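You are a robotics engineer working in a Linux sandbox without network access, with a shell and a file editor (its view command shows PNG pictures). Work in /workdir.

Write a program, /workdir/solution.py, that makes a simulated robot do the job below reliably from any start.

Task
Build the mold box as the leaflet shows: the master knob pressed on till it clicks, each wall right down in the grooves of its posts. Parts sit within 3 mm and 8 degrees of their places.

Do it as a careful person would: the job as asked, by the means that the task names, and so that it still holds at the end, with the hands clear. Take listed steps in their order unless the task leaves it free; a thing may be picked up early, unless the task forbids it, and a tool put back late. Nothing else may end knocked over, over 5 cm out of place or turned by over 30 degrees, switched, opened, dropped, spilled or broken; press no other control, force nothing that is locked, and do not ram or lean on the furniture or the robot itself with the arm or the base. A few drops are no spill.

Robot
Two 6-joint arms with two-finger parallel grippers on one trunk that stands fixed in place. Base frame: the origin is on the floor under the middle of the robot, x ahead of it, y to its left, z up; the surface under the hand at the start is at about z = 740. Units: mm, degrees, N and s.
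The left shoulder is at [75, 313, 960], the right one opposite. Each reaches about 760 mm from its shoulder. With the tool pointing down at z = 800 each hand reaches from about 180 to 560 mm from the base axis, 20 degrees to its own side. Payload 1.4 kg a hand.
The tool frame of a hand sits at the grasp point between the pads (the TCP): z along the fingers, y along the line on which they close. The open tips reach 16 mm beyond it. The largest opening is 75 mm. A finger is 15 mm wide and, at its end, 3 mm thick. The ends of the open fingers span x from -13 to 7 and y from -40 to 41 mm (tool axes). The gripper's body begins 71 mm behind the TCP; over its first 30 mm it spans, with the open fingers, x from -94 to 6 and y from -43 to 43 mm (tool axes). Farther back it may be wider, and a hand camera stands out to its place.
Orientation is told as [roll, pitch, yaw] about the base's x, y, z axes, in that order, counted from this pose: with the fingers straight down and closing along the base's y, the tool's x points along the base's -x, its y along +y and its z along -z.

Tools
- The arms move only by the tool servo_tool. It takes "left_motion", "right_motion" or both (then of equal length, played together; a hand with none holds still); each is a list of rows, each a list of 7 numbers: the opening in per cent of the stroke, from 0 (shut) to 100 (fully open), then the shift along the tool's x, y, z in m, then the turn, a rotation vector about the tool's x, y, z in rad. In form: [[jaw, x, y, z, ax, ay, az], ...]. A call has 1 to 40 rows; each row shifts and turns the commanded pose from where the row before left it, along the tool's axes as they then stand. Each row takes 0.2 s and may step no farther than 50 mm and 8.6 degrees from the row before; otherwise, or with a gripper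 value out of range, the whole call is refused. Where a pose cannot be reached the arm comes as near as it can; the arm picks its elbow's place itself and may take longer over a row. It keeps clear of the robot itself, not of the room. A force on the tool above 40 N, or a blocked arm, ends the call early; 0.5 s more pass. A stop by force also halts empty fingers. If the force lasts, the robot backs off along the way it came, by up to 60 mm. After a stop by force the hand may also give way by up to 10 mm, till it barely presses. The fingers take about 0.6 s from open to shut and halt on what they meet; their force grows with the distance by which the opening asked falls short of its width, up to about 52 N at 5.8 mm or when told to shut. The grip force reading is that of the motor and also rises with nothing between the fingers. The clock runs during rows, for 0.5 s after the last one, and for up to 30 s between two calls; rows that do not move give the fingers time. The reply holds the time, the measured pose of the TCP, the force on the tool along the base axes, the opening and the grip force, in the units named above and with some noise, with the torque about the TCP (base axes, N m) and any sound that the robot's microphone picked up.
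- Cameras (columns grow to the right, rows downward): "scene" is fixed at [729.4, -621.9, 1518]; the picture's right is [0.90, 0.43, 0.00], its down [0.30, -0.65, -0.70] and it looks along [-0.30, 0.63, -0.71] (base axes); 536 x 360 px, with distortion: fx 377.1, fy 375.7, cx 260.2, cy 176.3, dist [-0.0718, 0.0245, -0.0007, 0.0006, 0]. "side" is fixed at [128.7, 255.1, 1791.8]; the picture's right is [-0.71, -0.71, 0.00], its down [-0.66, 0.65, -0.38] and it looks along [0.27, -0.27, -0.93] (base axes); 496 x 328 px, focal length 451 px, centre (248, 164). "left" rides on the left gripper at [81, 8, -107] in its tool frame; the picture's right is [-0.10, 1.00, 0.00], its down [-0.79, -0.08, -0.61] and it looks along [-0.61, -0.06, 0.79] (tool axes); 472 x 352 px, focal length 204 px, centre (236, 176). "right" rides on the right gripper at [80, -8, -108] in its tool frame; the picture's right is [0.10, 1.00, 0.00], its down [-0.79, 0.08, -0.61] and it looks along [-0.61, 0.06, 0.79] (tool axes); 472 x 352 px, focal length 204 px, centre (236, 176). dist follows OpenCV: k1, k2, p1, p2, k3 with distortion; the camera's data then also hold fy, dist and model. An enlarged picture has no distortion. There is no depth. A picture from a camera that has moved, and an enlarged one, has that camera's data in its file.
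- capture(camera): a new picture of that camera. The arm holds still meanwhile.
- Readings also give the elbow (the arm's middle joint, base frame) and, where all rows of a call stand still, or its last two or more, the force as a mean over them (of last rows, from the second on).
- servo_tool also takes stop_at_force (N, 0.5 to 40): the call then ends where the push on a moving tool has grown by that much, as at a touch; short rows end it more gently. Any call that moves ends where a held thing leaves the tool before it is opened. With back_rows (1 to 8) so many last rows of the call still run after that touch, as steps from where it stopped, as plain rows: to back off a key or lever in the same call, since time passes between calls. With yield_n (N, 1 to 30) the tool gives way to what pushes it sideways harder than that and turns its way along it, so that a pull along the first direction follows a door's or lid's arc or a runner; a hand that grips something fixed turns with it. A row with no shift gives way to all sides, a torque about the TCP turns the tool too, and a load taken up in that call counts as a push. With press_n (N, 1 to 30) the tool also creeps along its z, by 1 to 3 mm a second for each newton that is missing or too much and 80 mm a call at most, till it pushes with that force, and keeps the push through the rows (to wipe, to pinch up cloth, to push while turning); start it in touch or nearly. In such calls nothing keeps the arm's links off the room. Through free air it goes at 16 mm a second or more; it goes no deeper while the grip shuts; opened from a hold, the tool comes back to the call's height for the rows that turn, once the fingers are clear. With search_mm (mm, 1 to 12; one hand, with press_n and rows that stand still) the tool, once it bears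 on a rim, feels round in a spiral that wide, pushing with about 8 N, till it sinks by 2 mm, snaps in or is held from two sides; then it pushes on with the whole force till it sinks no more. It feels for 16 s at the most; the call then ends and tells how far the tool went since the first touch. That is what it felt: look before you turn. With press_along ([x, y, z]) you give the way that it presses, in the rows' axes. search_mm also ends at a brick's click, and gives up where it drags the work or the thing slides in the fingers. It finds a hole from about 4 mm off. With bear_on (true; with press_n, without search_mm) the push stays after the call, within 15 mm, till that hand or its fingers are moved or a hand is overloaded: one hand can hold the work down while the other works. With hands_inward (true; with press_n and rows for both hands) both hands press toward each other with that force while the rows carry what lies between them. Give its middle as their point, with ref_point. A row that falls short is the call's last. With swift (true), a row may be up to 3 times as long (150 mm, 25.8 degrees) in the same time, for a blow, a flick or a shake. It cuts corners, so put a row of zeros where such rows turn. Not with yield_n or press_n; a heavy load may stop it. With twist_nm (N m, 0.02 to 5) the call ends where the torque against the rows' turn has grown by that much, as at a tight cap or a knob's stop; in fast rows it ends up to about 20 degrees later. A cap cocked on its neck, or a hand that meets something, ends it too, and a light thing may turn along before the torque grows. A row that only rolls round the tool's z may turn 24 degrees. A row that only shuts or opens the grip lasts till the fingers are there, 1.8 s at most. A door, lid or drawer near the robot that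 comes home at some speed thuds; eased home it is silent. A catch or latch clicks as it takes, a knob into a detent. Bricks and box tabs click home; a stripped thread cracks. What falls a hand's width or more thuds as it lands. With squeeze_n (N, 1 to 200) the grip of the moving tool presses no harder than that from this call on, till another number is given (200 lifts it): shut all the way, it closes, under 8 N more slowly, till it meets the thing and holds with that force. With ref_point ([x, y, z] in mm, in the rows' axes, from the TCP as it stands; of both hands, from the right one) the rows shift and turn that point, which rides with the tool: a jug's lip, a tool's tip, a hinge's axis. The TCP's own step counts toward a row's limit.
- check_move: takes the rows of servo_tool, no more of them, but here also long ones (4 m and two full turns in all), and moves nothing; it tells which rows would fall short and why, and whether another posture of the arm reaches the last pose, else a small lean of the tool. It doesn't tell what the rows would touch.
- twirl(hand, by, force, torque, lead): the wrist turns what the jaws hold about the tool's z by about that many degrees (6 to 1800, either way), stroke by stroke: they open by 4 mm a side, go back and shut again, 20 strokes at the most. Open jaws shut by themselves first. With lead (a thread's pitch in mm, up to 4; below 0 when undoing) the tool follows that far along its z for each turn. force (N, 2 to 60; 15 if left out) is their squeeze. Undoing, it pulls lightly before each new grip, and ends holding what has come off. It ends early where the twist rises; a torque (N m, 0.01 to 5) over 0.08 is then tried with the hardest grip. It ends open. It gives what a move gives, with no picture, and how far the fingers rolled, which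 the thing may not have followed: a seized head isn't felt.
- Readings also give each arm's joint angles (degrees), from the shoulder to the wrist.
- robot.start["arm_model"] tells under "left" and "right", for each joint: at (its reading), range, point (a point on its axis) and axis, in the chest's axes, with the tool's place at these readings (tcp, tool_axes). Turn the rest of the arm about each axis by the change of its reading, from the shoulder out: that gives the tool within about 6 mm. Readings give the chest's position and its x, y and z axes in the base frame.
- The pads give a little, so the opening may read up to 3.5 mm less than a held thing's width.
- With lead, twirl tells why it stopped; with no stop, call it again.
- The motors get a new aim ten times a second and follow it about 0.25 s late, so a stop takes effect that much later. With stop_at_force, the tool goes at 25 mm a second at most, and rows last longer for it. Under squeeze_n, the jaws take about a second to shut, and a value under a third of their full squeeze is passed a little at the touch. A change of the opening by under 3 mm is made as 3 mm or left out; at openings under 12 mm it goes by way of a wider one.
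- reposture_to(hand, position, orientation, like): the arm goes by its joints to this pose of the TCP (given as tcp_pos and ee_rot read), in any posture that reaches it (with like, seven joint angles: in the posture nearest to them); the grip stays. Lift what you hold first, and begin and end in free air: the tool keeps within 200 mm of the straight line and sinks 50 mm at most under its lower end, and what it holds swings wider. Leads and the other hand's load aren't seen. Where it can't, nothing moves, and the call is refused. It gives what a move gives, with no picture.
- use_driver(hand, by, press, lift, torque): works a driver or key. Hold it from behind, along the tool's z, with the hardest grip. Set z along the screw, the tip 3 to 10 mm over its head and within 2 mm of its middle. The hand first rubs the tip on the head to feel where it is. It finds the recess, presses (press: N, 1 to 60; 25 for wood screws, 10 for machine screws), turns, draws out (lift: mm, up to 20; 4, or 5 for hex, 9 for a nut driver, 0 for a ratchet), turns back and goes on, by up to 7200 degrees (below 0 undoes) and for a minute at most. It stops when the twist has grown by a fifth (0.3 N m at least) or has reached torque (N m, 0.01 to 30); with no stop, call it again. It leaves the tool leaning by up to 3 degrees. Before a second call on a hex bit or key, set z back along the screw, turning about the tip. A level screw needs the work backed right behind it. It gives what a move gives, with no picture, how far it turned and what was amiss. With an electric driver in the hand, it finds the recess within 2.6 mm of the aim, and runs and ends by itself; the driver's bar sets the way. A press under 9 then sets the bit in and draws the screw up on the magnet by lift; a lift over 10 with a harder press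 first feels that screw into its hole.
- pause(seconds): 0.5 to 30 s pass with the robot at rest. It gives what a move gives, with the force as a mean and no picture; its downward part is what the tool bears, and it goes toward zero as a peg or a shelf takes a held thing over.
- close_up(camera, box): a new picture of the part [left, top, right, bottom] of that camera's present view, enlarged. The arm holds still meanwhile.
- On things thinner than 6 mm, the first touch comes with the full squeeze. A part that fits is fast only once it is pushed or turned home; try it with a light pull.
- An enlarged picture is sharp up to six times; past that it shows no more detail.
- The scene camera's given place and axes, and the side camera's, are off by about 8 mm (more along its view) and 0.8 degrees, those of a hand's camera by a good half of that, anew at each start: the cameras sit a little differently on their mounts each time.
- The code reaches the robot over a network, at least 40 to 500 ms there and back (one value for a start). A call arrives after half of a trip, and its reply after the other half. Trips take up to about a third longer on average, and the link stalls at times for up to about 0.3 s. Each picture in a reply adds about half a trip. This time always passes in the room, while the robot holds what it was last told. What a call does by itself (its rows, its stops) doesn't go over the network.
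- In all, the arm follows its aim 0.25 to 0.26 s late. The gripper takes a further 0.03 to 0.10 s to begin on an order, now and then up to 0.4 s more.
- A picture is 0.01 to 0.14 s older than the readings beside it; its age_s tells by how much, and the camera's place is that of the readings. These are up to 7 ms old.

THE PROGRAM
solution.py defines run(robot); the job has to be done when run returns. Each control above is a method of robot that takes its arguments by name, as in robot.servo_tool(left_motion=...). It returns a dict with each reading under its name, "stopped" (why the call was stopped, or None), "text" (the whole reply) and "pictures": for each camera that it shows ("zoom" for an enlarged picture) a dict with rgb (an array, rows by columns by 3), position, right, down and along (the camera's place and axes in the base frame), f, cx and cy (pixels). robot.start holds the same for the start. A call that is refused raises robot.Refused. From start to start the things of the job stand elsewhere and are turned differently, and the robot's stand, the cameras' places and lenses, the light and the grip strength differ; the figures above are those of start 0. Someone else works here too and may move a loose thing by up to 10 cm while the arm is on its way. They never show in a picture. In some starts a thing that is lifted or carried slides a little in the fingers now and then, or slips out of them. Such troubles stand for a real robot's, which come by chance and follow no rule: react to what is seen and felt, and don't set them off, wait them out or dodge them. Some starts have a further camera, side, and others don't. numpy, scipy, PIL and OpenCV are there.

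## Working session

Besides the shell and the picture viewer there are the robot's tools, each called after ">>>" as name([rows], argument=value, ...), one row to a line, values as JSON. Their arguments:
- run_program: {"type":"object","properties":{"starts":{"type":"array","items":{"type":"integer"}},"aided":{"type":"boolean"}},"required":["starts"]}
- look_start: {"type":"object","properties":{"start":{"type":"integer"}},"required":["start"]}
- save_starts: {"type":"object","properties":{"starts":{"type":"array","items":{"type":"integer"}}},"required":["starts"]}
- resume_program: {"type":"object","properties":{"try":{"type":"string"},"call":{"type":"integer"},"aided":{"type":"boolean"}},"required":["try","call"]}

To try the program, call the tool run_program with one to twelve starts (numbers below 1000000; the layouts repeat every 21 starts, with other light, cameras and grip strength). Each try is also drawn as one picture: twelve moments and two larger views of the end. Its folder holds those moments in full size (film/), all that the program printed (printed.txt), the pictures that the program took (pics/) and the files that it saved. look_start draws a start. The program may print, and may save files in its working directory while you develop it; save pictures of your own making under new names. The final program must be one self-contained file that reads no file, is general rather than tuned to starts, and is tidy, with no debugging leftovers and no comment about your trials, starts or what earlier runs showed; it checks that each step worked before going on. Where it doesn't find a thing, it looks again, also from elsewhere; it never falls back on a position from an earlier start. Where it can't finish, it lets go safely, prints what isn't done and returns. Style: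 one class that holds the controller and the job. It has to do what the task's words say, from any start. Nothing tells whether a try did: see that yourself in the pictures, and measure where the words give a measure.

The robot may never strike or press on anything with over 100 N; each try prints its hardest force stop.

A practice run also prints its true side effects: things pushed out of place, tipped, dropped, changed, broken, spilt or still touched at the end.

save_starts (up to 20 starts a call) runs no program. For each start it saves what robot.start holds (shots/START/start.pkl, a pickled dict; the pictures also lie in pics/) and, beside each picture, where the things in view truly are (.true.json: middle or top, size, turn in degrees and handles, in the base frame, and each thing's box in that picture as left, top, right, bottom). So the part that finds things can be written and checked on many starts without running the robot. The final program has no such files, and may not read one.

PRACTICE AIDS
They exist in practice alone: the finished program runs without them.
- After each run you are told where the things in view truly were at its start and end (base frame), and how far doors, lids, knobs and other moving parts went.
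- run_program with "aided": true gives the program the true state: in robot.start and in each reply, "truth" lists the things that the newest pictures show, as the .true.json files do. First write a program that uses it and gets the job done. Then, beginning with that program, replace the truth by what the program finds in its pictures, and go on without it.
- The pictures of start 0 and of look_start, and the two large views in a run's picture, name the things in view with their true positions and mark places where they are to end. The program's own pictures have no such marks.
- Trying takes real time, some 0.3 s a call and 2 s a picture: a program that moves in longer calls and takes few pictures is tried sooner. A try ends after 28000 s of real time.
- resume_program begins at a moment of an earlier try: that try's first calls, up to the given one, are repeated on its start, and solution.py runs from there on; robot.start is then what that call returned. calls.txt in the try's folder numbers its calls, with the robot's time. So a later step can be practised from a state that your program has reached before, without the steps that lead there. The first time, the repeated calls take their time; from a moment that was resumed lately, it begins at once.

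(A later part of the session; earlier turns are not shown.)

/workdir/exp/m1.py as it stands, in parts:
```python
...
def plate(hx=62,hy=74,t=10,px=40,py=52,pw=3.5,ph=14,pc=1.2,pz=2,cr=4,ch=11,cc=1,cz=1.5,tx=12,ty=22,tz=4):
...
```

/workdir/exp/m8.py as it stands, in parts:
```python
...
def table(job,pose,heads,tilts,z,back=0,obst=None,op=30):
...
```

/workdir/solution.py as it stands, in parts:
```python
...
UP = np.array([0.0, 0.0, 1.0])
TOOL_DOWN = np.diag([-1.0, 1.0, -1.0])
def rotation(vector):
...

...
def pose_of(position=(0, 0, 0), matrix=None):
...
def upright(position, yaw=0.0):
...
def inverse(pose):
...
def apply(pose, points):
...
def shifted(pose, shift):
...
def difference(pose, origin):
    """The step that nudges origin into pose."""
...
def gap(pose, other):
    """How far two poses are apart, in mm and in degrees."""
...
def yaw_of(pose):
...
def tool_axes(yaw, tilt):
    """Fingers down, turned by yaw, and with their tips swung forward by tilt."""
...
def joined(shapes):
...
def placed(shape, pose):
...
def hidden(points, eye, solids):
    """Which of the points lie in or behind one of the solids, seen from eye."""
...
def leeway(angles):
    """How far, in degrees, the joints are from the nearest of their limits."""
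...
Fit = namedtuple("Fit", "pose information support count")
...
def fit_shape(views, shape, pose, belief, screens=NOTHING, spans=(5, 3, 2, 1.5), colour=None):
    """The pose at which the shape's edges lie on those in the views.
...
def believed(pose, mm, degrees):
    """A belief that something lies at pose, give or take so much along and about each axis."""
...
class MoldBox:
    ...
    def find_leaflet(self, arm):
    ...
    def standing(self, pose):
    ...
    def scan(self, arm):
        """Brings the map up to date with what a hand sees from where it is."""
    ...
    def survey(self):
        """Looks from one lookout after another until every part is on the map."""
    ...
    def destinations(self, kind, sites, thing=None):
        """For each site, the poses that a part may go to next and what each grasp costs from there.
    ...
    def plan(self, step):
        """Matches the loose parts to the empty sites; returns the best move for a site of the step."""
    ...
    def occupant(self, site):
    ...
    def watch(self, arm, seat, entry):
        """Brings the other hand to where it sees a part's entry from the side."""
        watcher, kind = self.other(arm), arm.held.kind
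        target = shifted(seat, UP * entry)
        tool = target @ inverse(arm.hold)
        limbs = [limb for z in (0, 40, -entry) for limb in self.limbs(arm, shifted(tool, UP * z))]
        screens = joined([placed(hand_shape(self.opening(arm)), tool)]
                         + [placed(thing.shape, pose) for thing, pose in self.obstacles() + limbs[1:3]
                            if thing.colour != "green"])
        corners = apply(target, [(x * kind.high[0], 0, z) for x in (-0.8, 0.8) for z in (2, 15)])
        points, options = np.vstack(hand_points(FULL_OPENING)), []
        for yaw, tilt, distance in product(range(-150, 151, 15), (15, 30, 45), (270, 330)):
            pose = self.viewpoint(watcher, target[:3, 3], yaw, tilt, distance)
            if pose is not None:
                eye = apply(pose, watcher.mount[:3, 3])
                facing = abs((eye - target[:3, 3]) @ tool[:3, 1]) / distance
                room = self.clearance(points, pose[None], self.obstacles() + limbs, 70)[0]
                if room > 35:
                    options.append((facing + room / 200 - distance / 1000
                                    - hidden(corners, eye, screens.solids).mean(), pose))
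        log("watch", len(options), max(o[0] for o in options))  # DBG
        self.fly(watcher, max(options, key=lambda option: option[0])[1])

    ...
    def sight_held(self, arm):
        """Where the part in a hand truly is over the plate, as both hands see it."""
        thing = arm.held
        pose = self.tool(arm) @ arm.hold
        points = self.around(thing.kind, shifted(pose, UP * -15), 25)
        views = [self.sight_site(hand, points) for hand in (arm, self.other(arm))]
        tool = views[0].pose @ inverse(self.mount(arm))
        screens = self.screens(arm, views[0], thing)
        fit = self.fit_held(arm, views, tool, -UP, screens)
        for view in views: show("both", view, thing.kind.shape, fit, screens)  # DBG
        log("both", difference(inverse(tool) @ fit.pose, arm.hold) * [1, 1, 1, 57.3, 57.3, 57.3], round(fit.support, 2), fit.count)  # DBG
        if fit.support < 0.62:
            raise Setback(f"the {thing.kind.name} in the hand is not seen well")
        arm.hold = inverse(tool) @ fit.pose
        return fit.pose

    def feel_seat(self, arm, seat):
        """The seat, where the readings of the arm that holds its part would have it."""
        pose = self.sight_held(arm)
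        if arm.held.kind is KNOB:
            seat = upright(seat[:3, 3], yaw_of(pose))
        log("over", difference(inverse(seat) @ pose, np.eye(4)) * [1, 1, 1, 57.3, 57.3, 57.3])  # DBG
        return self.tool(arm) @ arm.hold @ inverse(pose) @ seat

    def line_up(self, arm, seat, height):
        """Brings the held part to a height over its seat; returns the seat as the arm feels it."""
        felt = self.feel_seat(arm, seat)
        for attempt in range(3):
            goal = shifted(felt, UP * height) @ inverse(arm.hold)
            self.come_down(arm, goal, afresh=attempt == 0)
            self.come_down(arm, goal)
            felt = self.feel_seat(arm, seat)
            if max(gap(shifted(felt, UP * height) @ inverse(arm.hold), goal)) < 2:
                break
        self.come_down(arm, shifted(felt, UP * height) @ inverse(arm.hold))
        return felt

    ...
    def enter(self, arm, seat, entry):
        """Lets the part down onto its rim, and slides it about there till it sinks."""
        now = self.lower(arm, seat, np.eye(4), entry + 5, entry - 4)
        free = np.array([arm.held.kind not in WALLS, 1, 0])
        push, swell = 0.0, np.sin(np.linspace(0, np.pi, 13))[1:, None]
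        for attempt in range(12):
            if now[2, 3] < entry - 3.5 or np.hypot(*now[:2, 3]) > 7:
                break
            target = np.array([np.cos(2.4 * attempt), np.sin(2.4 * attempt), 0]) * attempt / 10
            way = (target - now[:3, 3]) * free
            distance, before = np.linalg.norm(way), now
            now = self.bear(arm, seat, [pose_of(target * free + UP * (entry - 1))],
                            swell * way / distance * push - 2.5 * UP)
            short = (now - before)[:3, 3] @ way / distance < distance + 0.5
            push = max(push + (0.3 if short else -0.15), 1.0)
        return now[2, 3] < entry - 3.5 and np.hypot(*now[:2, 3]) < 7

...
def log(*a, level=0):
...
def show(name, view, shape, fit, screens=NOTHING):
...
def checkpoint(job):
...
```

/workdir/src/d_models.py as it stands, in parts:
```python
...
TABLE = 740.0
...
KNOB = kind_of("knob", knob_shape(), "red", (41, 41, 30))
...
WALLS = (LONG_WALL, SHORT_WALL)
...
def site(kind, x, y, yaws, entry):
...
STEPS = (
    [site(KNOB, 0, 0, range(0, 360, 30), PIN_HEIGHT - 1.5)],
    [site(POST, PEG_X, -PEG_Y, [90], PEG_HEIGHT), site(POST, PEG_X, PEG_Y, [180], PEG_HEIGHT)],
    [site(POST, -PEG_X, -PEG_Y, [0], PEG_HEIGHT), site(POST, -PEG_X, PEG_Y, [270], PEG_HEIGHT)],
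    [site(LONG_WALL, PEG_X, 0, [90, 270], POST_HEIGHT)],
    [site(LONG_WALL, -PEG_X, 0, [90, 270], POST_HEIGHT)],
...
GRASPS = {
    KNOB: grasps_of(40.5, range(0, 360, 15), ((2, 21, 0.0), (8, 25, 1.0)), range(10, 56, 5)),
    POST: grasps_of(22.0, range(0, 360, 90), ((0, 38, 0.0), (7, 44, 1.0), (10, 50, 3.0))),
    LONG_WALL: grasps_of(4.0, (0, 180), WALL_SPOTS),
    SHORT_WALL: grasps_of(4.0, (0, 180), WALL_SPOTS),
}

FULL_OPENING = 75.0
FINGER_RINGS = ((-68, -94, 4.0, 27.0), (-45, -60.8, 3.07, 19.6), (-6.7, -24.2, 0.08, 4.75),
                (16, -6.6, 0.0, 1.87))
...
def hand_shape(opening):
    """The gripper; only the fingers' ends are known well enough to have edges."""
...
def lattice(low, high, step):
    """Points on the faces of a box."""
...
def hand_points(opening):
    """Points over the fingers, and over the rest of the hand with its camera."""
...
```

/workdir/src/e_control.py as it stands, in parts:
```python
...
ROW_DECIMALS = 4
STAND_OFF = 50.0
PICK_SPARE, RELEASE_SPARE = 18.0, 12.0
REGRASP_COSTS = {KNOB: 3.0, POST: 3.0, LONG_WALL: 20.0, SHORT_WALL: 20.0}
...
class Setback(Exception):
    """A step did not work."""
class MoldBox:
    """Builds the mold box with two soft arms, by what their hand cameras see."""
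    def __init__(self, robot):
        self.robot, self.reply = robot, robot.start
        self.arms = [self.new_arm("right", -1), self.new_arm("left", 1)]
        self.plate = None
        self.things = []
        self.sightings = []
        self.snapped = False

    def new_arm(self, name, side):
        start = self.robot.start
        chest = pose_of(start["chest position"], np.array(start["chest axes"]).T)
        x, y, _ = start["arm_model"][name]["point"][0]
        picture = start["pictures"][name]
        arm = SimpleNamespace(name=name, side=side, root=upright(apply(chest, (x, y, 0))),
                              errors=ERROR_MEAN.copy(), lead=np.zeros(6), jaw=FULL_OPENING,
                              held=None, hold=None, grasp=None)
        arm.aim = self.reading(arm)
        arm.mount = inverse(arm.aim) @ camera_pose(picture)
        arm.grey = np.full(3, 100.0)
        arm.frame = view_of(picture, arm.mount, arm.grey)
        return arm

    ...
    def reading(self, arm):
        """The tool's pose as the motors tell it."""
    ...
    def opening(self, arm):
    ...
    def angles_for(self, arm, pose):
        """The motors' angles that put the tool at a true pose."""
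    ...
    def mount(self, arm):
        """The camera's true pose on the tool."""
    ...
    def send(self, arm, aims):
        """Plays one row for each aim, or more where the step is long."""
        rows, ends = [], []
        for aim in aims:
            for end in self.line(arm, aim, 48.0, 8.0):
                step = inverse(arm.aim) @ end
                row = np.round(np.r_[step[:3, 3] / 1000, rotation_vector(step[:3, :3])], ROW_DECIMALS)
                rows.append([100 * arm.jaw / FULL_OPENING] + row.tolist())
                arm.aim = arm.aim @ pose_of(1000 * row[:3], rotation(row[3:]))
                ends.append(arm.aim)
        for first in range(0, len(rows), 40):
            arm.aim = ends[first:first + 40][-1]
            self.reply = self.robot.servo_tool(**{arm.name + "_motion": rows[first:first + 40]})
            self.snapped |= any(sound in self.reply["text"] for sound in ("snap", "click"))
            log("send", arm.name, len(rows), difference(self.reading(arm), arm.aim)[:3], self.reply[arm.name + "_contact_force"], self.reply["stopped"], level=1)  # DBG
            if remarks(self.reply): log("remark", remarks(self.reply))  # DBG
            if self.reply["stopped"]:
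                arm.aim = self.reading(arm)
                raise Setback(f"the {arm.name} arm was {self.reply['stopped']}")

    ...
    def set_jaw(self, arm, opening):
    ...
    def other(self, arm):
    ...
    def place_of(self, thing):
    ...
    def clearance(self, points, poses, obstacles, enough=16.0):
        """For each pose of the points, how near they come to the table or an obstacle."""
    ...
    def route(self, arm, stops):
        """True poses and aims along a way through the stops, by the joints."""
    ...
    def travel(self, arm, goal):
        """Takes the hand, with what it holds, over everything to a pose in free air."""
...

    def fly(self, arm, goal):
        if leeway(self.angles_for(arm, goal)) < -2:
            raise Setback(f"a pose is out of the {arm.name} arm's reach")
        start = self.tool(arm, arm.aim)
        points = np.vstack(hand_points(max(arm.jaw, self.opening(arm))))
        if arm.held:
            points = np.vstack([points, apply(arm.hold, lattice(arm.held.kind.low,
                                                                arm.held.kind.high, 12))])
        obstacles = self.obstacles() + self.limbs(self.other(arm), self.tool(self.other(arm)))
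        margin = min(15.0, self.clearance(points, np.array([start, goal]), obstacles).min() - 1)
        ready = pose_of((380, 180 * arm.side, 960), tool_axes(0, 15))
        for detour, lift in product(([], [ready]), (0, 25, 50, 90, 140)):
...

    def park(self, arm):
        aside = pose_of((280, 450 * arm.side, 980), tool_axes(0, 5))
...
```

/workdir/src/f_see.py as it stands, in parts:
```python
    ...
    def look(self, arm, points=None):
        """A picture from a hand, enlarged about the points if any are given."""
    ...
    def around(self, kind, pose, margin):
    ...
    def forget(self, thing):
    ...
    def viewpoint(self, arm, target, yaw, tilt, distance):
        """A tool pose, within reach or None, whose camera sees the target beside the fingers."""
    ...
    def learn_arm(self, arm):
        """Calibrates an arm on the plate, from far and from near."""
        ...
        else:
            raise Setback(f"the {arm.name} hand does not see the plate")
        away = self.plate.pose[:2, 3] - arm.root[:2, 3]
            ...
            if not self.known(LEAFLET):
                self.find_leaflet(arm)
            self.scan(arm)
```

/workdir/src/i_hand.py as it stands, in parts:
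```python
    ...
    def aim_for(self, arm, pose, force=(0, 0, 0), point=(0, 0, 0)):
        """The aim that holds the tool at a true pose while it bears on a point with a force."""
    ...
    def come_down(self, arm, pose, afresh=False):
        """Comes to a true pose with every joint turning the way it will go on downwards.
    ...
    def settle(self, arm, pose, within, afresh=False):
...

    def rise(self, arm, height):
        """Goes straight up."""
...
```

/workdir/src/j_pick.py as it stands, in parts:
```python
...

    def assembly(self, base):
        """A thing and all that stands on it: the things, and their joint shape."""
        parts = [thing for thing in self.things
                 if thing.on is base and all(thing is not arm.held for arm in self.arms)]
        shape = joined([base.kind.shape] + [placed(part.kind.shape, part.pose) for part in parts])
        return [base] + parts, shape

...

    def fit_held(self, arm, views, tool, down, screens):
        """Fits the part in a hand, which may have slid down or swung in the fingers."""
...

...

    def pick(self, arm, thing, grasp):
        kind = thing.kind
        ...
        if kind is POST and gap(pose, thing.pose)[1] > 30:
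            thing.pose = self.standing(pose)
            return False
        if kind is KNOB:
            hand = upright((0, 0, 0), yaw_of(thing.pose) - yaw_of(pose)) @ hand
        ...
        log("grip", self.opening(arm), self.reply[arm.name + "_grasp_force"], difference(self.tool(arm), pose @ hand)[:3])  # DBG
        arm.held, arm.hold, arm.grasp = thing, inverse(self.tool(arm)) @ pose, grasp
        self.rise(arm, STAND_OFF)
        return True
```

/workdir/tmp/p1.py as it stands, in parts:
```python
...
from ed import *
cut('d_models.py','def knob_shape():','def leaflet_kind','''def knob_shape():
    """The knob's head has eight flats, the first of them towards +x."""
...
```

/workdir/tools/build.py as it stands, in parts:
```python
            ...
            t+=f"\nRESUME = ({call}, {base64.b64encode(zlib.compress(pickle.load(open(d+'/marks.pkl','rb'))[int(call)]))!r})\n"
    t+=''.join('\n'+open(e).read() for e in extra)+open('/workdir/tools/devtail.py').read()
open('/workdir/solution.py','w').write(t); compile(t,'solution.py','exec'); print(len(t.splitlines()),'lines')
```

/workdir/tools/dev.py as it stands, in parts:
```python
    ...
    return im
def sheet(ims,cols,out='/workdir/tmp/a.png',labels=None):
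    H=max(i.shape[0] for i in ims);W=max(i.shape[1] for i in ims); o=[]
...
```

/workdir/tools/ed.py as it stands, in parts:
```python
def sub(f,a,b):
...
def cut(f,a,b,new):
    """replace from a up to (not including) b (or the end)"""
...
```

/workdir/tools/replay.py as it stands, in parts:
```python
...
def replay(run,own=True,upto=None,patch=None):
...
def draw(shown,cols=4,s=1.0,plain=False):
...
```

```bash
cd /workdir && cp -r src tmp/src_bak1 && python3 - <<'E'
import sys; sys.path.insert(0,'tools')
from ed import *
sub('d_models.py','((2, 21, 0.0), (8, 25, 1.0))','((2, 23, 0.0), (8, 26, 1.0))')
sub('e_control.py','''held=None, hold=None, grasp=None)''','''held=None, hold=None, grasp=None, site=None, learnt=False, astray=False)''')
sub('e_control.py','''        self.snapped = False

    def new_arm''','''        self.snapped = False
        self.finished = False

    def new_arm''')
sub('e_control.py','''                arm.aim = self.reading(arm)
                raise Setback(f"the {arm.name} arm was {self.reply['stopped']}")
''','''                arm.aim, arm.astray = self.reading(arm), True
                raise Setback(f"the {arm.name} arm was {self.reply['stopped']}")

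    def restate_aim(self, arm):
        """In free air, makes sure of the commanded pose, which a stop leaves in doubt."""
        aim = shifted(self.reading(arm), UP * 8)
        turn = Rotation.from_matrix(aim[:3, :3] @ TOOL_DOWN).as_euler("xyz", degrees=True)
        try:
            self.reply = self.robot.reposture_to(
                hand=arm.name, position=aim[:3, 3].tolist(), orientation=turn.tolist(),
                like=self.reply[arm.name + "_joint angles"])
        except self.robot.Refused as e:
            log("REFUSED", e)  # DBG
            return
        arm.aim, arm.astray = aim, False
''')
sub('e_control.py','''            raise Setback(f"a pose is out of the {arm.name} arm's reach")
''','''            raise Setback(f"a pose is out of the {arm.name} arm's reach")
        if arm.astray:
            self.restate_aim(arm)
''')
sub('f_see.py','''                self.find_leaflet(arm)
            self.scan(arm)
''','''                self.find_leaflet(arm)
            self.scan(arm)
        arm.learnt = True
''')
sub('i_hand.py','''    def rise(self, arm, height):''','''    def relax(self, arm):
        """Takes the load off whatever the hand bears on."""
        self.send(arm, [self.aim_for(arm, self.tool(arm))] * 2)

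    def rise(self, arm, height):''')
cut('j_pick.py','    def fit_held(','    def pick(','''    def fit_held(self, arm, views, tool, screens):
        """Fits the part in a hand, which may have slid down or swung between the pads."""
        kind, down = arm.held.kind, -tool[2, :3] * [1, 0, 1]
        best = Fit(tool @ arm.hold, np.zeros((6, 6)), 0.0, 0)
        for swing, slid in product((0, 7, -7, 14, -14), (0, 3, -3, 6, 9, 12, 15, 18, 22, -7)):
            hold = pose_of(down * slid, rotation([0, np.radians(swing), 0])) @ squared(arm.hold, kind)
            for turn in (0, 15, -15) if kind is KNOB else (0,):
                guess = tool @ hold @ upright((0, 0, 0), turn)
                fit = fit_shape(views, kind.shape, guess, believed_held(guess, tool, kind), screens,
                                (10, 6, 4, 3, 2, 2))
                best = max(best, fit, key=lambda fit: fit.support * (fit.count > 30))
            if best.support > 0.78:
                break
        return best

    def holding(self, arm):
        return abs(self.opening(arm) + 1 - GRASPS[arm.held.kind].widths[arm.grasp]) < 2.2

''')
sub('j_pick.py','''        arm.held, arm.hold, arm.grasp = thing, inverse(self.tool(arm)) @ pose, grasp
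        self.rise(arm, STAND_OFF)
        return True
''','''        arm.held, arm.hold, arm.grasp = thing, squared(inverse(self.tool(arm)) @ pose, kind), grasp
        if not self.holding(arm):
            raise Setback(f"the {kind.name} was missed")
        self.rise(arm, STAND_OFF)
''')
sub('j_pick.py','''            thing.pose = self.standing(pose)
            return False
''','''            thing.pose = self.standing(pose)
            return
''')
sub('d_models.py','''FULL_OPENING = 75.0
''','''
def squared(hold, kind):
    """A part's pose in the tool, set square and midway between the pads."""
    across = hold[1, :3] * [1, 1, 0] if kind is KNOB else np.round(hold[1, :3])
    turn = Rotation.align_vectors([[0, 1, 0]], [hold[:3, :3] @ across])[0].as_matrix()
    hold = pose_of(matrix=turn) @ hold
    return shifted(hold, [0, -apply(hold, (kind.low + kind.high) / 2)[1], 0])


def believed_held(pose, tool, kind):
    """A belief in a held part's pose, which the pads fix in three ways out of six."""
    rates = np.eye(6)
    rates[:3, 3:] = np.cross(np.eye(3), tool[:3, 3] - pose[:3, 3]).T
    rates = np.kron(np.eye(2), tool[:3, :3].T) @ rates
    degrees = 3.0 if kind is KNOB else (1.0, 4.0, 1.0)
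    return pose, rates.T @ believed(pose, (3.0, 0.7, 3.0), degrees)[1] @ rates


FULL_OPENING = 75.0
''')
E
cat > src/k_place.py <<'E'

    # -- Seeing the work on the plate ---------------------------------------

    def watch(self, arm, seat, entry):
        """Brings the other hand to where it sees a part's entry from the side."""
        watcher, kind = self.other(arm), arm.held.kind
        target = shifted(seat, UP * entry)
        tool = target @ inverse(arm.hold)
        limbs = [limb for z in (0, 40, -entry) for limb in self.limbs(arm, shifted(tool, UP * z))]
        screens = joined([placed(hand_shape(self.opening(arm)), tool)]
                         + [placed(thing.shape, pose) for thing, pose in self.obstacles() + limbs[1:3]
                            if thing not in WALLS])
        corners = apply(target, [(x * kind.high[0], 0, z) for x in (-0.8, 0.8) for z in (2, 15)])
        points, options = np.vstack(hand_points(FULL_OPENING)), []
        for yaw, tilt, distance in product(range(-150, 151, 15), (0, 15, 30, 45), (270, 330, 400)):
            pose = self.viewpoint(watcher, target[:3, 3], yaw, tilt, distance)
            if pose is not None:
                eye = apply(pose, watcher.mount[:3, 3])
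                facing = abs((eye - target[:3, 3]) @ tool[:3, 1]) / distance
                room = self.clearance(points, pose[None], self.obstacles() + limbs, 70)[0]
                if room > 35:
                    options.append((facing + room / 200 - distance / 1000
                                    - hidden(corners, eye, screens.solids).mean(), pose))
        log("watch", len(options), max([o[0] for o in options] + [-9]))  # DBG
        for _, pose in sorted(options, key=lambda option: -option[0])[:5]:
            if self.way(watcher, pose):
                return self.fly(watcher, pose)

    def sight_site(self, points, *without):
        """The hands' views of the points, each camera placed by the plate and what stands on it."""
        things, shape = self.assembly(self.plate, *without)
        views = {}
        for arm in self.arms:
            if np.linalg.norm(apply(self.tool(arm), arm.mount[:3, 3]) - points.mean(axis=0)) > 450:
                continue
            view = self.look(arm, points)
            screens = self.screens(arm, view, *things)
            fit = fit_shape([view], shape, self.plate.pose, believed(self.plate.pose, 3, 0.4),
                            screens, (8, 5, 3, 2, 1.5))
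            if fit.support < 0.6:
                fit = max(fit, fit_shape([view], shape, self.plate.pose,
                                         believed(self.plate.pose, 6, 0.6), screens,
                                         (24, 16, 10, 6, 4, 3, 2, 1.5)), key=merit_of)
            show("site", view, shape, fit, screens)  # DBG
            log("site", arm.name, difference(fit.pose, self.plate.pose) * [1, 1, 1, 57.3, 57.3, 57.3], round(fit.support, 2), fit.count, level=1)  # DBG
            if fit.support > 0.5 and fit.count > 60:
                views[arm.name] = view._replace(pose=self.plate.pose @ inverse(fit.pose) @ view.pose)
        return views

    def sight_held(self, arm):
        """Where the part in a hand truly is over the plate."""
        thing = arm.held
        views = self.sight_site(self.around(thing.kind, shifted(self.tool(arm) @ arm.hold, UP * -15), 25))
        if arm.name not in views:
            raise Setback(f"the {arm.name} hand does not see the plate")
        tool = views[arm.name].pose @ inverse(self.mount(arm))
        screens = self.screens(arm, views[arm.name], thing)
        fit = self.fit_held(arm, list(views.values()), tool, screens)
        for view in views.values(): show("both", view, thing.kind.shape, fit, screens)  # DBG
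        log("both", difference(inverse(tool) @ fit.pose, arm.hold) * [1, 1, 1, 57.3, 57.3, 57.3], difference(inverse(tool) @ fit.pose, squared(inverse(tool) @ fit.pose, thing.kind))[[1, 3, 5]] * [1, 57.3, 57.3], round(fit.support, 2), fit.count, len(views))  # DBG
        if fit.support < 0.55:
            raise Setback(f"the {thing.kind.name} in the hand is not seen well")
        arm.hold = inverse(tool) @ fit.pose
        return fit.pose

    def feel_seat(self, arm, seat):
        """The seat, where the readings of the arm that holds its part would have it."""
        pose = self.sight_held(arm)
        if arm.held.kind is KNOB:
            seat = upright(seat[:3, 3], yaw_of(pose))
        log("over", difference(inverse(seat) @ pose, np.eye(4)) * [1, 1, 1, 57.3, 57.3, 57.3])  # DBG
        return self.tool(arm) @ arm.hold @ inverse(pose) @ seat

    def height_seen(self, thing):
        """How high a part on the plate stands over its seat, or None if it is not there."""
        seat = self.place_of(thing)
        views = self.sight_site(self.around(thing.kind, seat, 25), thing)
        if not views:
            raise Setback("the plate is not to be seen")
        screens = joined([placed(hand_shape(self.opening(arm)), self.tool(arm)) for arm in self.arms]
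                         + [placed(kind.shape, pose) for kind, pose in self.obstacles(thing)])
        guesses = [shifted(seat, UP * z) for z in (0, 4, 8, 12, 18, 25, 32, 40)]
        fit = max((fit_shape(list(views.values()), thing.kind.shape, guess,
                             believed(guess, (1, 1, 3), 1.5), screens, (6, 4, 3, 2, 2))
                   for guess in guesses), key=merit_of)
        for view in views.values(): show("left", view, thing.kind.shape, fit, screens)  # DBG
        log("stands", thing.kind.name, difference(fit.pose, seat) * [1, 1, 1, 57.3, 57.3, 57.3], round(fit.support, 2), fit.count, len(views))  # DBG
        return fit.pose[2, 3] - seat[2, 3] if fit.support > 0.5 else None

    # -- Putting a part in its place ----------------------------------------

    def offset(self, arm, seat):
        """Where the held part's foot is, counted from a seat."""
        return (inverse(seat) @ self.tool(arm) @ arm.hold)[:3, 3]

    def line_up(self, arm, seat, height):
        """Brings the held part to a height over its seat; returns the seat as the arm feels it."""
        felt = self.feel_seat(arm, seat)
        for attempt in range(3):
            goal = shifted(felt, UP * height) @ inverse(arm.hold)
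            self.come_down(arm, goal, afresh=attempt == 0)
            self.come_down(arm, goal)
            felt = self.feel_seat(arm, seat)
            if max(gap(shifted(felt, UP * height) @ inverse(arm.hold), goal)) < 2:
                break
        self.come_down(arm, shifted(felt, UP * height) @ inverse(arm.hold))
        return felt

    def bear(self, arm, seat, places, forces=((0, 0, 0),)):
        """Takes the held part's foot through places, or has it push with forces.

        These count from the seat, as does the place where the foot ends.
        """
        self.send(arm, [self.aim_for(arm, seat @ pose_of(place) @ inverse(arm.hold),
                                     seat[:3, :3] @ force, apply(seat, place))
                        for place in places for force in np.array(forces, float)])
        log("bear", np.array(places[-1]), np.array(forces[-1]), self.offset(arm, seat), self.reply[arm.name + "_contact_force"])  # DBG
        return self.offset(arm, seat)

    def lower(self, arm, seat, top, bottom):
        heights = np.linspace(top, bottom, int((top - bottom) / 2.5) + 2)[1:]
        return self.bear(arm, seat, heights[:, None] * UP)

    def enter(self, arm, seat, entry):
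        """Lets the part down onto its rim, and slides it about there till it sinks."""
        now = self.lower(arm, seat, entry + 5, entry - 4)
        free = np.array([arm.held.kind not in WALLS, 1, 0])
        push, swell = 0.0, np.sin(np.linspace(0, np.pi, 13))[1:, None]
        for attempt in range(10):
            if now[2] < entry - 3.5 or np.hypot(*now[:2]) > 7:
                break
            target = np.array([np.cos(2.4 * attempt), np.sin(2.4 * attempt), 0]) * attempt / 8
            way = (target - now) * free
            distance, before = np.linalg.norm(way), now
            now = self.bear(arm, seat, [target * free + UP * (entry - 1)],
                            swell * way / distance * push - 2.5 * UP)
            short = (now - before) @ way / distance < distance + 0.5
            push = max(push + (0.3 if short else -0.15), 1.0)

    def slide_down(self, arm, seat):
        """Slides a part that has entered down as far as it goes, with a wiggle at the end."""
        height, before = self.offset(arm, seat)[2], np.inf
        while 2 < height < before - 3:
            height, before = self.lower(arm, seat, height, max(height - 12, -1))[2], height
        turns = np.linspace(0, 4 * np.pi, 17)
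        swell = np.sin(turns / 4)[:, None]
        self.bear(arm, seat, [UP * height], swell * np.c_[np.cos(turns), np.sin(turns), [-6] * 17])

    def snap_on(self, arm, seat):
        """Presses the knob harder and harder till it clicks, leaning the push as the arm bears it best."""
        outward = (seat[:3, 3] - arm.root[:3, 3]) * [1, 1, 0]
        way = seat[:3, :3].T @ (0.4 * outward / np.linalg.norm(outward) - UP)
        force = 0.0
        try:
            while not self.snapped and force < 45:
                forces = np.linspace(force, max(force + 3, 12), 5)[1:]
                force = forces[-1]
                self.bear(arm, seat, [(0, 0, 0)], forces[:, None] * way)
            self.bear(arm, seat, [(0, 0, 0)], np.linspace(force, 0, 7)[1:, None] * way)
        except Setback:
            if not self.snapped:
                raise
        return self.snapped

    def insert(self, arm, site, seat):
        """Brings the held part right down on its seat."""
        kind = arm.held.kind
        for _ in range(4):
            self.snapped = False
            self.enter(arm, self.line_up(arm, seat, site.entry + 5), site.entry)
            for _ in range(4):
                felt = self.feel_seat(arm, seat)
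                foot = self.offset(arm, felt)
                if foot[2] > site.entry - 2.5 or np.hypot(*foot[:2]) > 3:
                    break
                if foot[2] < SEATED + (kind is KNOB) and (kind is not KNOB or self.snap_on(arm, felt)):
                    return
                self.slide_down(arm, felt)
            log("blocked", foot)  # DBG
            self.relax(arm)
            self.rise(arm, site.entry + 20 - foot[2])
        raise Setback(f"the {kind.name} does not go in")

    def let_go(self, arm):
        self.relax(arm)
        self.set_jaw(arm, self.opening(arm) + RELEASE_SPARE + 1)
        arm.held = None
        self.rise(arm, STAND_OFF)

    def set_down(self, arm, seat):
        """Stands the held part on the table."""
        thing, goal = arm.held, seat @ inverse(arm.hold)
        self.travel(arm, shifted(goal, UP * 25))
        self.settle(arm, shifted(goal, UP * 6), 1.5, afresh=True)
        self.send(arm, [self.aim_for(arm, shifted(goal, UP * z)) for z in (3, 0, -2, -4)])
        thing.pose, thing.on = seat, None
        self.let_go(arm)

    def place(self, arm, site):
        thing = arm.held
        (poses, costs), = self.destinations(thing.kind, [site], thing)
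        index = costs[:, self.arms.index(arm), arm.grasp].argmin()
        seat = poses[index]
        if index >= len(site.poses):
            return self.set_down(arm, seat)
        if thing.kind is KNOB:
            seat = seat @ upright((0, 0, 0), yaw_of(GRASPS[KNOB].poses[arm.grasp] @ arm.hold))
        self.travel(arm, shifted(seat @ inverse(arm.hold), UP * (site.entry + 25)))
        self.watch(arm, seat, site.entry)
        self.insert(arm, site, seat)
        if thing.kind is KNOB:
            seat = upright(seat[:3, 3], yaw_of(self.tool(arm) @ arm.hold))
        thing.pose, thing.on = inverse(self.plate.pose) @ seat, self.plate
        self.let_go(arm)
        self.height_seen(thing)
E
cat > src/z_run.py <<'E'

    # -- The job ------------------------------------------------------------

    def recover(self):
        """Brings both hands into free air, and the map up to date."""
        for arm in self.arms:
            if arm.held and not self.holding(arm):
                log("LOST", arm.held.kind.name, self.tool(arm)[:3, 3], self.opening(arm))  # DBG
                self.forget(arm.held)
                self.let_go(arm)
            if self.tool(arm)[2, 3] < TABLE + 110:
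                self.rise(arm, STAND_OFF)

    def empty_sites(self):
        """The empty sites of the first step that has any."""
        steps = ([site for site in step if not self.occupant(site)] for step in STEPS)
        return next(filter(None, steps), [])

    def advance(self):
        """Does the next thing that is due."""
        for arm in self.arms:
            if not arm.learnt:
                return self.learn_arm(arm)
            if arm.held:
                return self.place(arm, arm.site)
        if self.empty_sites():
            self.survey()
            arm, thing, grasp, arm.site = self.plan(self.empty_sites())
            self.pick(arm, thing, grasp)
        else:
            self.finished = True

    def build(self):
        setbacks, troubled = [], False
        while not self.finished and len(setbacks) < PATIENCE:
            try:
                if troubled:
                    self.recover()
                troubled = False
                checkpoint(self)  # DBG
                self.advance()
            except Setback as setback:
                log("SETBACK", setback)  # DBG
                setbacks.append(setback)
                troubled = True
        print("setbacks", len(setbacks), self.finished)  # DBG
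        for arm in self.arms:
            self.park(arm)


def run(robot):
    MoldBox(robot).build()
E
python3 - <<'E'
import sys; sys.path.insert(0,'/workdir/tools')
from ed import *
sub('e_control.py','''STAND_OFF = 50.0
''','''PATIENCE = 6
SEATED = 2.0
STAND_OFF = 50.0
''')
cut('e_control.py','    def fly(','    def park(','''    def way(self, arm, goal):
        """The aims of a free way to a pose, or None."""
        if leeway(self.angles_for(arm, goal)) < -2:
            return None
        start = self.tool(arm, arm.aim)
        points = np.vstack(hand_points(max(arm.jaw, self.opening(arm))))
        if arm.held:
            points = np.vstack([points, apply(arm.hold, lattice(arm.held.kind.low,
                                                                arm.held.kind.high, 12))])
        obstacles = self.obstacles() + self.limbs(self.other(arm), self.tool(self.other(arm)))
        margin = min(15.0, self.clearance(points, np.array([start, goal]), obstacles).min() - 1)
        ready = pose_of((380, 180 * arm.side, 960), tool_axes(0, 15))
        for detour, lift in product(([], [ready]), (0, 25, 50, 90, 140)):
            level = max(start[2, 3], goal[2, 3]) + lift
            high = [shifted(pose, UP * (min(level - pose[2, 3], 40 + lift))) for pose in (start, goal)]
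            poses, aims = self.route(arm, [start, high[0], *detour, high[1], goal])
            if self.clearance(points, poses, obstacles).min() >= margin:
                return aims + aims[-1:]
        return None

    def fly(self, arm, goal):
        if arm.astray:
            self.restate_aim(arm)
        aims = self.way(arm, goal)
        if aims is None:
            raise Setback(f"there is no free way for the {arm.name} hand")
        self.send(arm, aims)

''')
sub('j_pick.py','''    def assembly(self, base):
        """A thing and all that stands on it: the things, and their joint shape."""
        parts = [thing for thing in self.things
                 if thing.on is base and all(thing is not arm.held for arm in self.arms)]
''','''    def assembly(self, base, *without):
        """A thing and all that stands on it: the things, and their joint shape."""
        without += tuple(arm.held for arm in self.arms)
        parts = [thing for thing in self.things if thing.on is base and thing not in without]
''')
E
cd /workdir && python3 tools/build.py && python3 -m pyflakes solution.py 2>/dev/null | head
```

```text
1727 lines
```

>>> run_program(starts=[0,1,2,3])

```text
start 0: the program ran to its end; ended at 740 s after 361 calls; force stops 0; side effects: none; picture: runs/026_start0/film.png
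truly, at the start (base frame, mm): corner post middle [370.0, -3.0, 765.0], turned 109.0 degrees; corner post middle [462.0, -73.0, 765.0], turned -79.0 degrees; corner post middle [415.0, -132.0, 765.0], turned 91.0 degrees; corner post middle [613.0, -291.0, 765.0], turned 82.0 degrees; long mold wall middle [367.0, 267.0, 769.0], turned -72.0 degrees; short mold wall middle [409.0, 281.0, 769.0], turned -72.0 degrees; long mold wall middle [451.0, 294.0, 769.0], turned -72.0 degrees; short mold wall middle [493.0, 307.0, 769.0], turned -72.0 degrees; master knob middle [618.0, -132.0, 755.0], turned 66.0 degrees; wall holder middle [430.0, 287.0, 748.0], turned -72.0 degrees
truly, at the end (base frame, mm): corner post middle [479.0, -2.0, 777.0], turned 2.0 degrees; corner post middle [479.0, 102.0, 777.0], turned -90.0 degrees; corner post middle [559.0, 102.0, 777.0], turned 178.0 degrees; corner post middle [559.0, -2.0, 777.0], turned 89.0 degrees; long mold wall middle [559.0, 51.0, 777.0], turned -90.0 degrees; short mold wall middle [519.0, 102.0, 777.0], turned 0.0 degrees; long mold wall middle [479.0, 50.0, 777.0], turned -90.0 degrees; short mold wall middle [520.0, -1.0, 777.0], turned 0.0 degrees; master knob middle [519.0, 50.0, 767.0], turned 90.0 degrees; wall holder middle [425.0, 285.0, 748.0], turned -72.0 degrees
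setbacks 0 True

start 1: the program ran to its end; ended at 2640 s after 941 calls; force stops 0; side effects: mb wall2 is still touched; picture: runs/026_start1/film.png
truly, at the start (base frame, mm): corner post middle [405.0, -132.0, 765.0], turned 66.0 degrees; corner post middle [629.0, -159.0, 765.0], turned 16.0 degrees; corner post middle [466.0, -162.0, 765.0], turned 160.0 degrees; corner post middle [399.0, -267.0, 765.0], turned -5.0 degrees; long mold wall middle [365.0, 223.0, 769.0], turned -78.0 degrees; short mold wall middle [408.0, 232.0, 769.0], turned -78.0 degrees; long mold wall middle [451.0, 241.0, 769.0], turned -78.0 degrees; short mold wall middle [494.0, 250.0, 769.0], turned -78.0 degrees; master knob middle [588.0, -81.0, 755.0], turned -9.0 degrees; wall holder middle [429.0, 236.0, 748.0], turned -78.0 degrees
truly, at the end (base frame, mm): corner post middle [559.0, -2.0, 777.0], turned 93.0 degrees; corner post middle [479.0, 102.0, 777.0], turned 0.0 degrees; corner post middle [559.0, 102.0, 777.0], turned 180.0 degrees; corner post middle [479.0, -2.0, 777.0], turned -2.0 degrees; long mold wall middle [558.0, 51.0, 777.0], turned -90.0 degrees; short mold wall middle [407.0, 232.0, 769.0], turned -78.0 degrees; long mold wall middle [305.0, 445.0, 961.0], turned -1.0 degrees; short mold wall middle [490.0, 250.0, 769.0], turned -78.0 degrees; master knob middle [519.0, 50.0, 767.0], turned -27.0 degrees; wall holder middle [426.0, 236.0, 748.0], turned -78.0 degrees
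setbacks 6 False

start 2: the program ran to its end; ended at 683 s after 376 calls; force stops 0; side effects: none; picture: runs/026_start2/film.png
truly, at the start (base frame, mm): corner post middle [393.0, -33.0, 765.0], turned 162.0 degrees; corner post middle [458.0, -128.0, 765.0], turned -143.0 degrees; corner post middle [510.0, -342.0, 765.0], turned 30.0 degrees; corner post middle [610.0, -270.0, 765.0], turned -127.0 degrees; long mold wall middle [374.0, 216.0, 769.0], turned -57.0 degrees; short mold wall middle [411.0, 239.0, 769.0], turned -57.0 degrees; long mold wall middle [448.0, 263.0, 769.0], turned -57.0 degrees; short mold wall middle [485.0, 287.0, 769.0], turned -57.0 degrees; master knob middle [620.0, -124.0, 755.0], turned -33.0 degrees; wall holder middle [430.0, 251.0, 748.0], turned -57.0 degrees
truly, at the end (base frame, mm): corner post middle [559.0, 52.0, 777.0], turned 178.0 degrees; corner post middle [479.0, -52.0, 777.0], turned 1.0 degrees; corner post middle [559.0, -52.0, 777.0], turned 87.0 degrees; corner post middle [479.0, 52.0, 777.0], turned -89.0 degrees; long mold wall middle [479.0, 0.0, 777.0], turned -90.0 degrees; short mold wall middle [519.0, 53.0, 777.0], turned 0.0 degrees; long mold wall middle [559.0, 0.0, 777.0], turned -89.0 degrees; short mold wall middle [519.0, -51.0, 777.0], turned 0.0 degrees; master knob middle [519.0, 0.0, 767.0], turned -27.0 degrees; wall holder middle [429.0, 251.0, 748.0], turned -57.0 degrees
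setbacks 0 True

start 3: the program ran to its end; ended at 674 s after 408 calls; force stops 0; side effects: none; picture: runs/026_start3/film.png
truly, at the start (base frame, mm): corner post middle [422.0, -189.0, 765.0], turned -74.0 degrees; corner post middle [639.0, -326.0, 765.0], turned 65.0 degrees; corner post middle [692.0, -248.0, 765.0], turned 51.0 degrees; corner post middle [469.0, -277.0, 765.0], turned -26.0 degrees; long mold wall middle [365.0, 149.0, 769.0], turned -91.0 degrees; short mold wall middle [409.0, 148.0, 769.0], turned -91.0 degrees; long mold wall middle [453.0, 148.0, 769.0], turned -91.0 degrees; short mold wall middle [497.0, 147.0, 769.0], turned -91.0 degrees; master knob middle [562.0, -213.0, 755.0], turned 121.0 degrees; wall holder middle [431.0, 148.0, 748.0], turned -91.0 degrees
truly, at the end (base frame, mm): corner post middle [559.0, 2.0, 777.0], turned 178.0 degrees; corner post middle [559.0, -102.0, 777.0], turned 87.0 degrees; corner post middle [479.0, 2.0, 777.0], turned -90.0 degrees; corner post middle [479.0, -102.0, 777.0], turned 1.0 degrees; long mold wall middle [559.0, -50.0, 777.0], turned -90.0 degrees; short mold wall middle [519.0, -101.0, 777.0], turned -180.0 degrees; long mold wall middle [479.0, -50.0, 777.0], turned -90.0 degrees; short mold wall middle [519.0, 2.0, 777.0], turned 0.0 degrees; master knob middle [519.0, -50.0, 767.0], turned 138.0 degrees; wall holder middle [430.0, 148.0, 748.0], turned -91.0 degrees
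setbacks 2 True
```

```bash
cd /workdir && for s in 0 1 2 3; do echo == $s; grep -E "SETBACK|LOST|REFUSED|found|gone|cpu|blocked|stands|part |plan" runs/026_start$s/log.txt | cut -c3-130 | awk -v s=$s '{ if (s==1 && NR<62 || s!=1 && ($0 ~ /SETBACK|LOST|cpu|blocked|gone/)) print }'; done
```

```text
== 0
[361] cpu 57.26
== 1
[17] found knob [583.4  -73.11 739.85] 19.49 0.49 0.92
[18] found post [ 629.42 -150.2   737.21] 16.86 0.88 0.92
[22] found post [ 467.15 -152.54  737.19] 160.96 0.83 0.94
[23] found post [ 405.24 -123.51  736.56] 67.65 0.81 0.98
[44] found post [ 399.32 -267.47  737.7 ] -4.38 0.88 0.93
[52] found holder [425.99 241.57 739.09] 102.16 0.9 0.94
[53] plan knob 1.09 right 64
[56] part knob [ 3.3  -2.06 -1.22  0.78 -0.22 -0.33] 0.88
[59] part knob [ 0.18  2.54 -0.31  1.44 -0.5  -0.61] 0.74
[89] stands knob [ 0.42 -0.49  0.57 -1.59 -1.47 -0.41] 0.77 245 2
[89] plan post 0.38 left 118
[92] part post [  0.98 -10.45   2.96  -0.62  -0.21  -1.13] 0.86
[95] part post [  0.26   1.04   0.55  -0.37  -0.41 -89.73] 0.87
[96] SETBACK the left hand met something
[97] plan post 0.38 left 118
[99] SETBACK the post is not where it was
[103] found post [384.3  -91.07 738.34] 20.29 0.89 0.91
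[103] plan post 0.59 left 172
[105] part post [-1.52 -5.06  2.52 -0.93 -0.13 -0.13] 0.92
[109] part post [ 2.04  1.04  1.12 -0.26  0.15  0.87] 0.87
[134] stands post [ 0.31  0.03  0.62 -0.16 -0.09  0.49] 0.91 414 2
[134] plan post 1.1 left 120
[137] part post [  3.15  -5.32   2.95   0.03  -0.8  -90.74] 0.88
[137] plan post 3.02 right 7
[140] part post [-3.84  3.7  -1.18 -0.03 -0.55 89.82] 0.96
[140] plan post 1.1 left 120
[143] part post [  2.8   -4.46   3.11  -0.06  -0.77 -89.91] 0.83
[143] plan post 3.02 right 7
[146] part post [-2.63  3.87 -1.28 -0.05 -0.64 89.73] 0.94
[146] plan post 1.1 left 120
[149] part post [  3.06  -3.37   3.    -0.05  -0.75 -89.42] 0.83
[149] plan post 3.02 right 7
[152] part post [-3.32  3.75 -1.65 -0.21 -0.49 89.33] 0.96
[152] plan post 1.1 left 120
[155] part post [  3.51  -3.56   2.78  -0.04  -0.79 -89.57] 0.87
[155] plan post 3.02 right 7
[158] part post [-3.6   3.92 -1.21  0.02 -0.59 89.84] 0.96
[158] plan post 1.1 left 120
[161] part post [  2.86  -4.67   2.81  -0.05  -0.77 -89.53] 0.81
[161] plan post 3.02 right 7
[164] part post [-3.19  4.5  -1.34 -0.09 -0.52 89.6 ] 0.96
[164] plan post 1.1 left 120
[167] part post [  3.7   -4.15   2.91  -0.01  -0.75 -89.76] 0.84
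[167] plan post 3.02 right 7
[170] part post [-3.43  4.34 -1.19 -0.18 -0.53 89.79] 0.95
[170] plan post 1.1 left 120
[173] part post [  3.6   -3.85   3.04   0.06  -0.74 -89.86] 0.87
[173] plan post 3.02 right 7
[176] part post [-2.96  3.78 -1.13 -0.18 -0.65 89.76] 0.94
[176] plan post 1.1 left 120
[179] part post [  2.87  -4.     3.17  -0.    -0.81 -89.89] 0.87
[179] plan post 3.02 right 7
[182] part post [-3.26  3.95 -1.36 -0.18 -0.54 89.92] 0.96
[182] plan post 1.1 left 120
[185] part post [  3.    -4.18   3.01   0.04  -0.72 -89.5 ] 0.88
[185] plan post 3.02 right 7
[188] part post [-2.36  2.74 -1.09 -0.07 -0.6  89.19] 0.96
[188] plan post 1.1 left 120
[191] part post [  2.2   -2.81   2.69   0.03  -0.73 -89.26] 0.83
[191] plan post 3.02 right 7
[194] part post [-2.86  4.   -1.12 -0.05 -0.55 89.45] 0.97
== 2
[53] gone knob [ 623.97 -126.5   740.  ] 0.1351136
[348] blocked [-3.83  1.81 -1.77]
[376] cpu 48.49
== 3
[184] SETBACK the post is not where it was
[322] SETBACK the short wall is not where it was
[408] cpu 55.52
```

```bash
cd /workdir && ls -l --time-style=full-iso runs/025_start0/log.txt runs/026_start*/log.txt solution.py | cut -c30-; du -sh runs; df -h . | tail -1; cat > tmp/v.py <<'E'
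import sys; sys.path.insert(0,'/workdir/tools')
from replay import *
g=replay('026_start1',upto=141)
sh=[x for x in g['_SHOWN'] if x[0] in (92,95,105,137,140)]
draw(sh,5,0.55); import shutil; shutil.copy('/workdir/tmp/a.png','/workdir/tmp/b.png'); draw(sh,5,0.55,plain=True)
a=cv2.imread('/workdir/tmp/a.png'); b=cv2.imread('/workdir/tmp/b.png'); cv2.imwrite('/workdir/tmp/a.png',np.vstack([a,b]))
E
python3 tmp/v.py; cat tools/dev.py
```

```text
73 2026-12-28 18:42:40.407222135 +0000 runs/025_start0/log.txt
63 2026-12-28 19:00:48.338792239 +0000 runs/026_start0/log.txt
05 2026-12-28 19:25:10.620485850 +0000 runs/026_start1/log.txt
11 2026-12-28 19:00:01.450571864 +0000 runs/026_start2/log.txt
40 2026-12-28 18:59:33.877305397 +0000 runs/026_start3/log.txt
24 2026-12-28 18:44:49.182134099 +0000 solution.py
2.1G	runs
/dev/vda        252G  3.6G   78G   5% /
replay ended at call 141 of 941
import sys,glob,pickle,json,os,time
sys.path.insert(0,'/workdir/tools')
for _n in sorted(glob.glob('/workdir/src/[a-d]_*.py')): exec(compile(open(_n).read(),_n,'exec'),globals())
np.set_printoptions(precision=2,suppress=True,linewidth=200)
def rgb_of(view): return np.clip(view.tones*0.95,0,255).astype(np.uint8)
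def overlay(view,shape,screens=NOTHING,s=2,col=(0,255,0),im=None):
    if im is None: im=cv2.resize(rgb_of(view),None,fx=s,fy=s,interpolation=cv2.INTER_CUBIC)
    _,px,_,_=edge_points(view,shape,screens,spacing=3)
    for u in px: cv2.circle(im,tuple(int(round(v)) for v in (u+0.5)*s-0.5),1 if s>1.5 else 0,col,-1)
    return im
def sheet(ims,cols,out='/workdir/tmp/a.png',labels=None):
    H=max(i.shape[0] for i in ims);W=max(i.shape[1] for i in ims); o=[]
    for k,i in enumerate(ims):
        c=np.zeros((H,W,3),np.uint8); c[:i.shape[0],:i.shape[1]]=i
        if labels: cv2.putText(c,str(labels[k]),(4,16),0,0.5,(255,255,0),1)
        o.append(c)
    while len(o)%cols: o.append(o[0]*0)
    cv2.imwrite(out,np.vstack([np.hstack(o[k:k+cols]) for k in range(0,len(o),cols)])[...,::-1])
def pics(run): return pickle.load(open(glob.glob(f'/workdir/runs/{run}')[0]+'/pics.pkl','rb'))
def V(p,grey=100): return view_of(p,camera_pose(p),np.ones(3)*grey)
def readpose(r,h): return pose_of(r[h+'_tcp_pos'],Rotation.from_euler('xyz',r[h+'_ee_rot'],degrees=True).as_matrix()@TOOL_DOWN)
```

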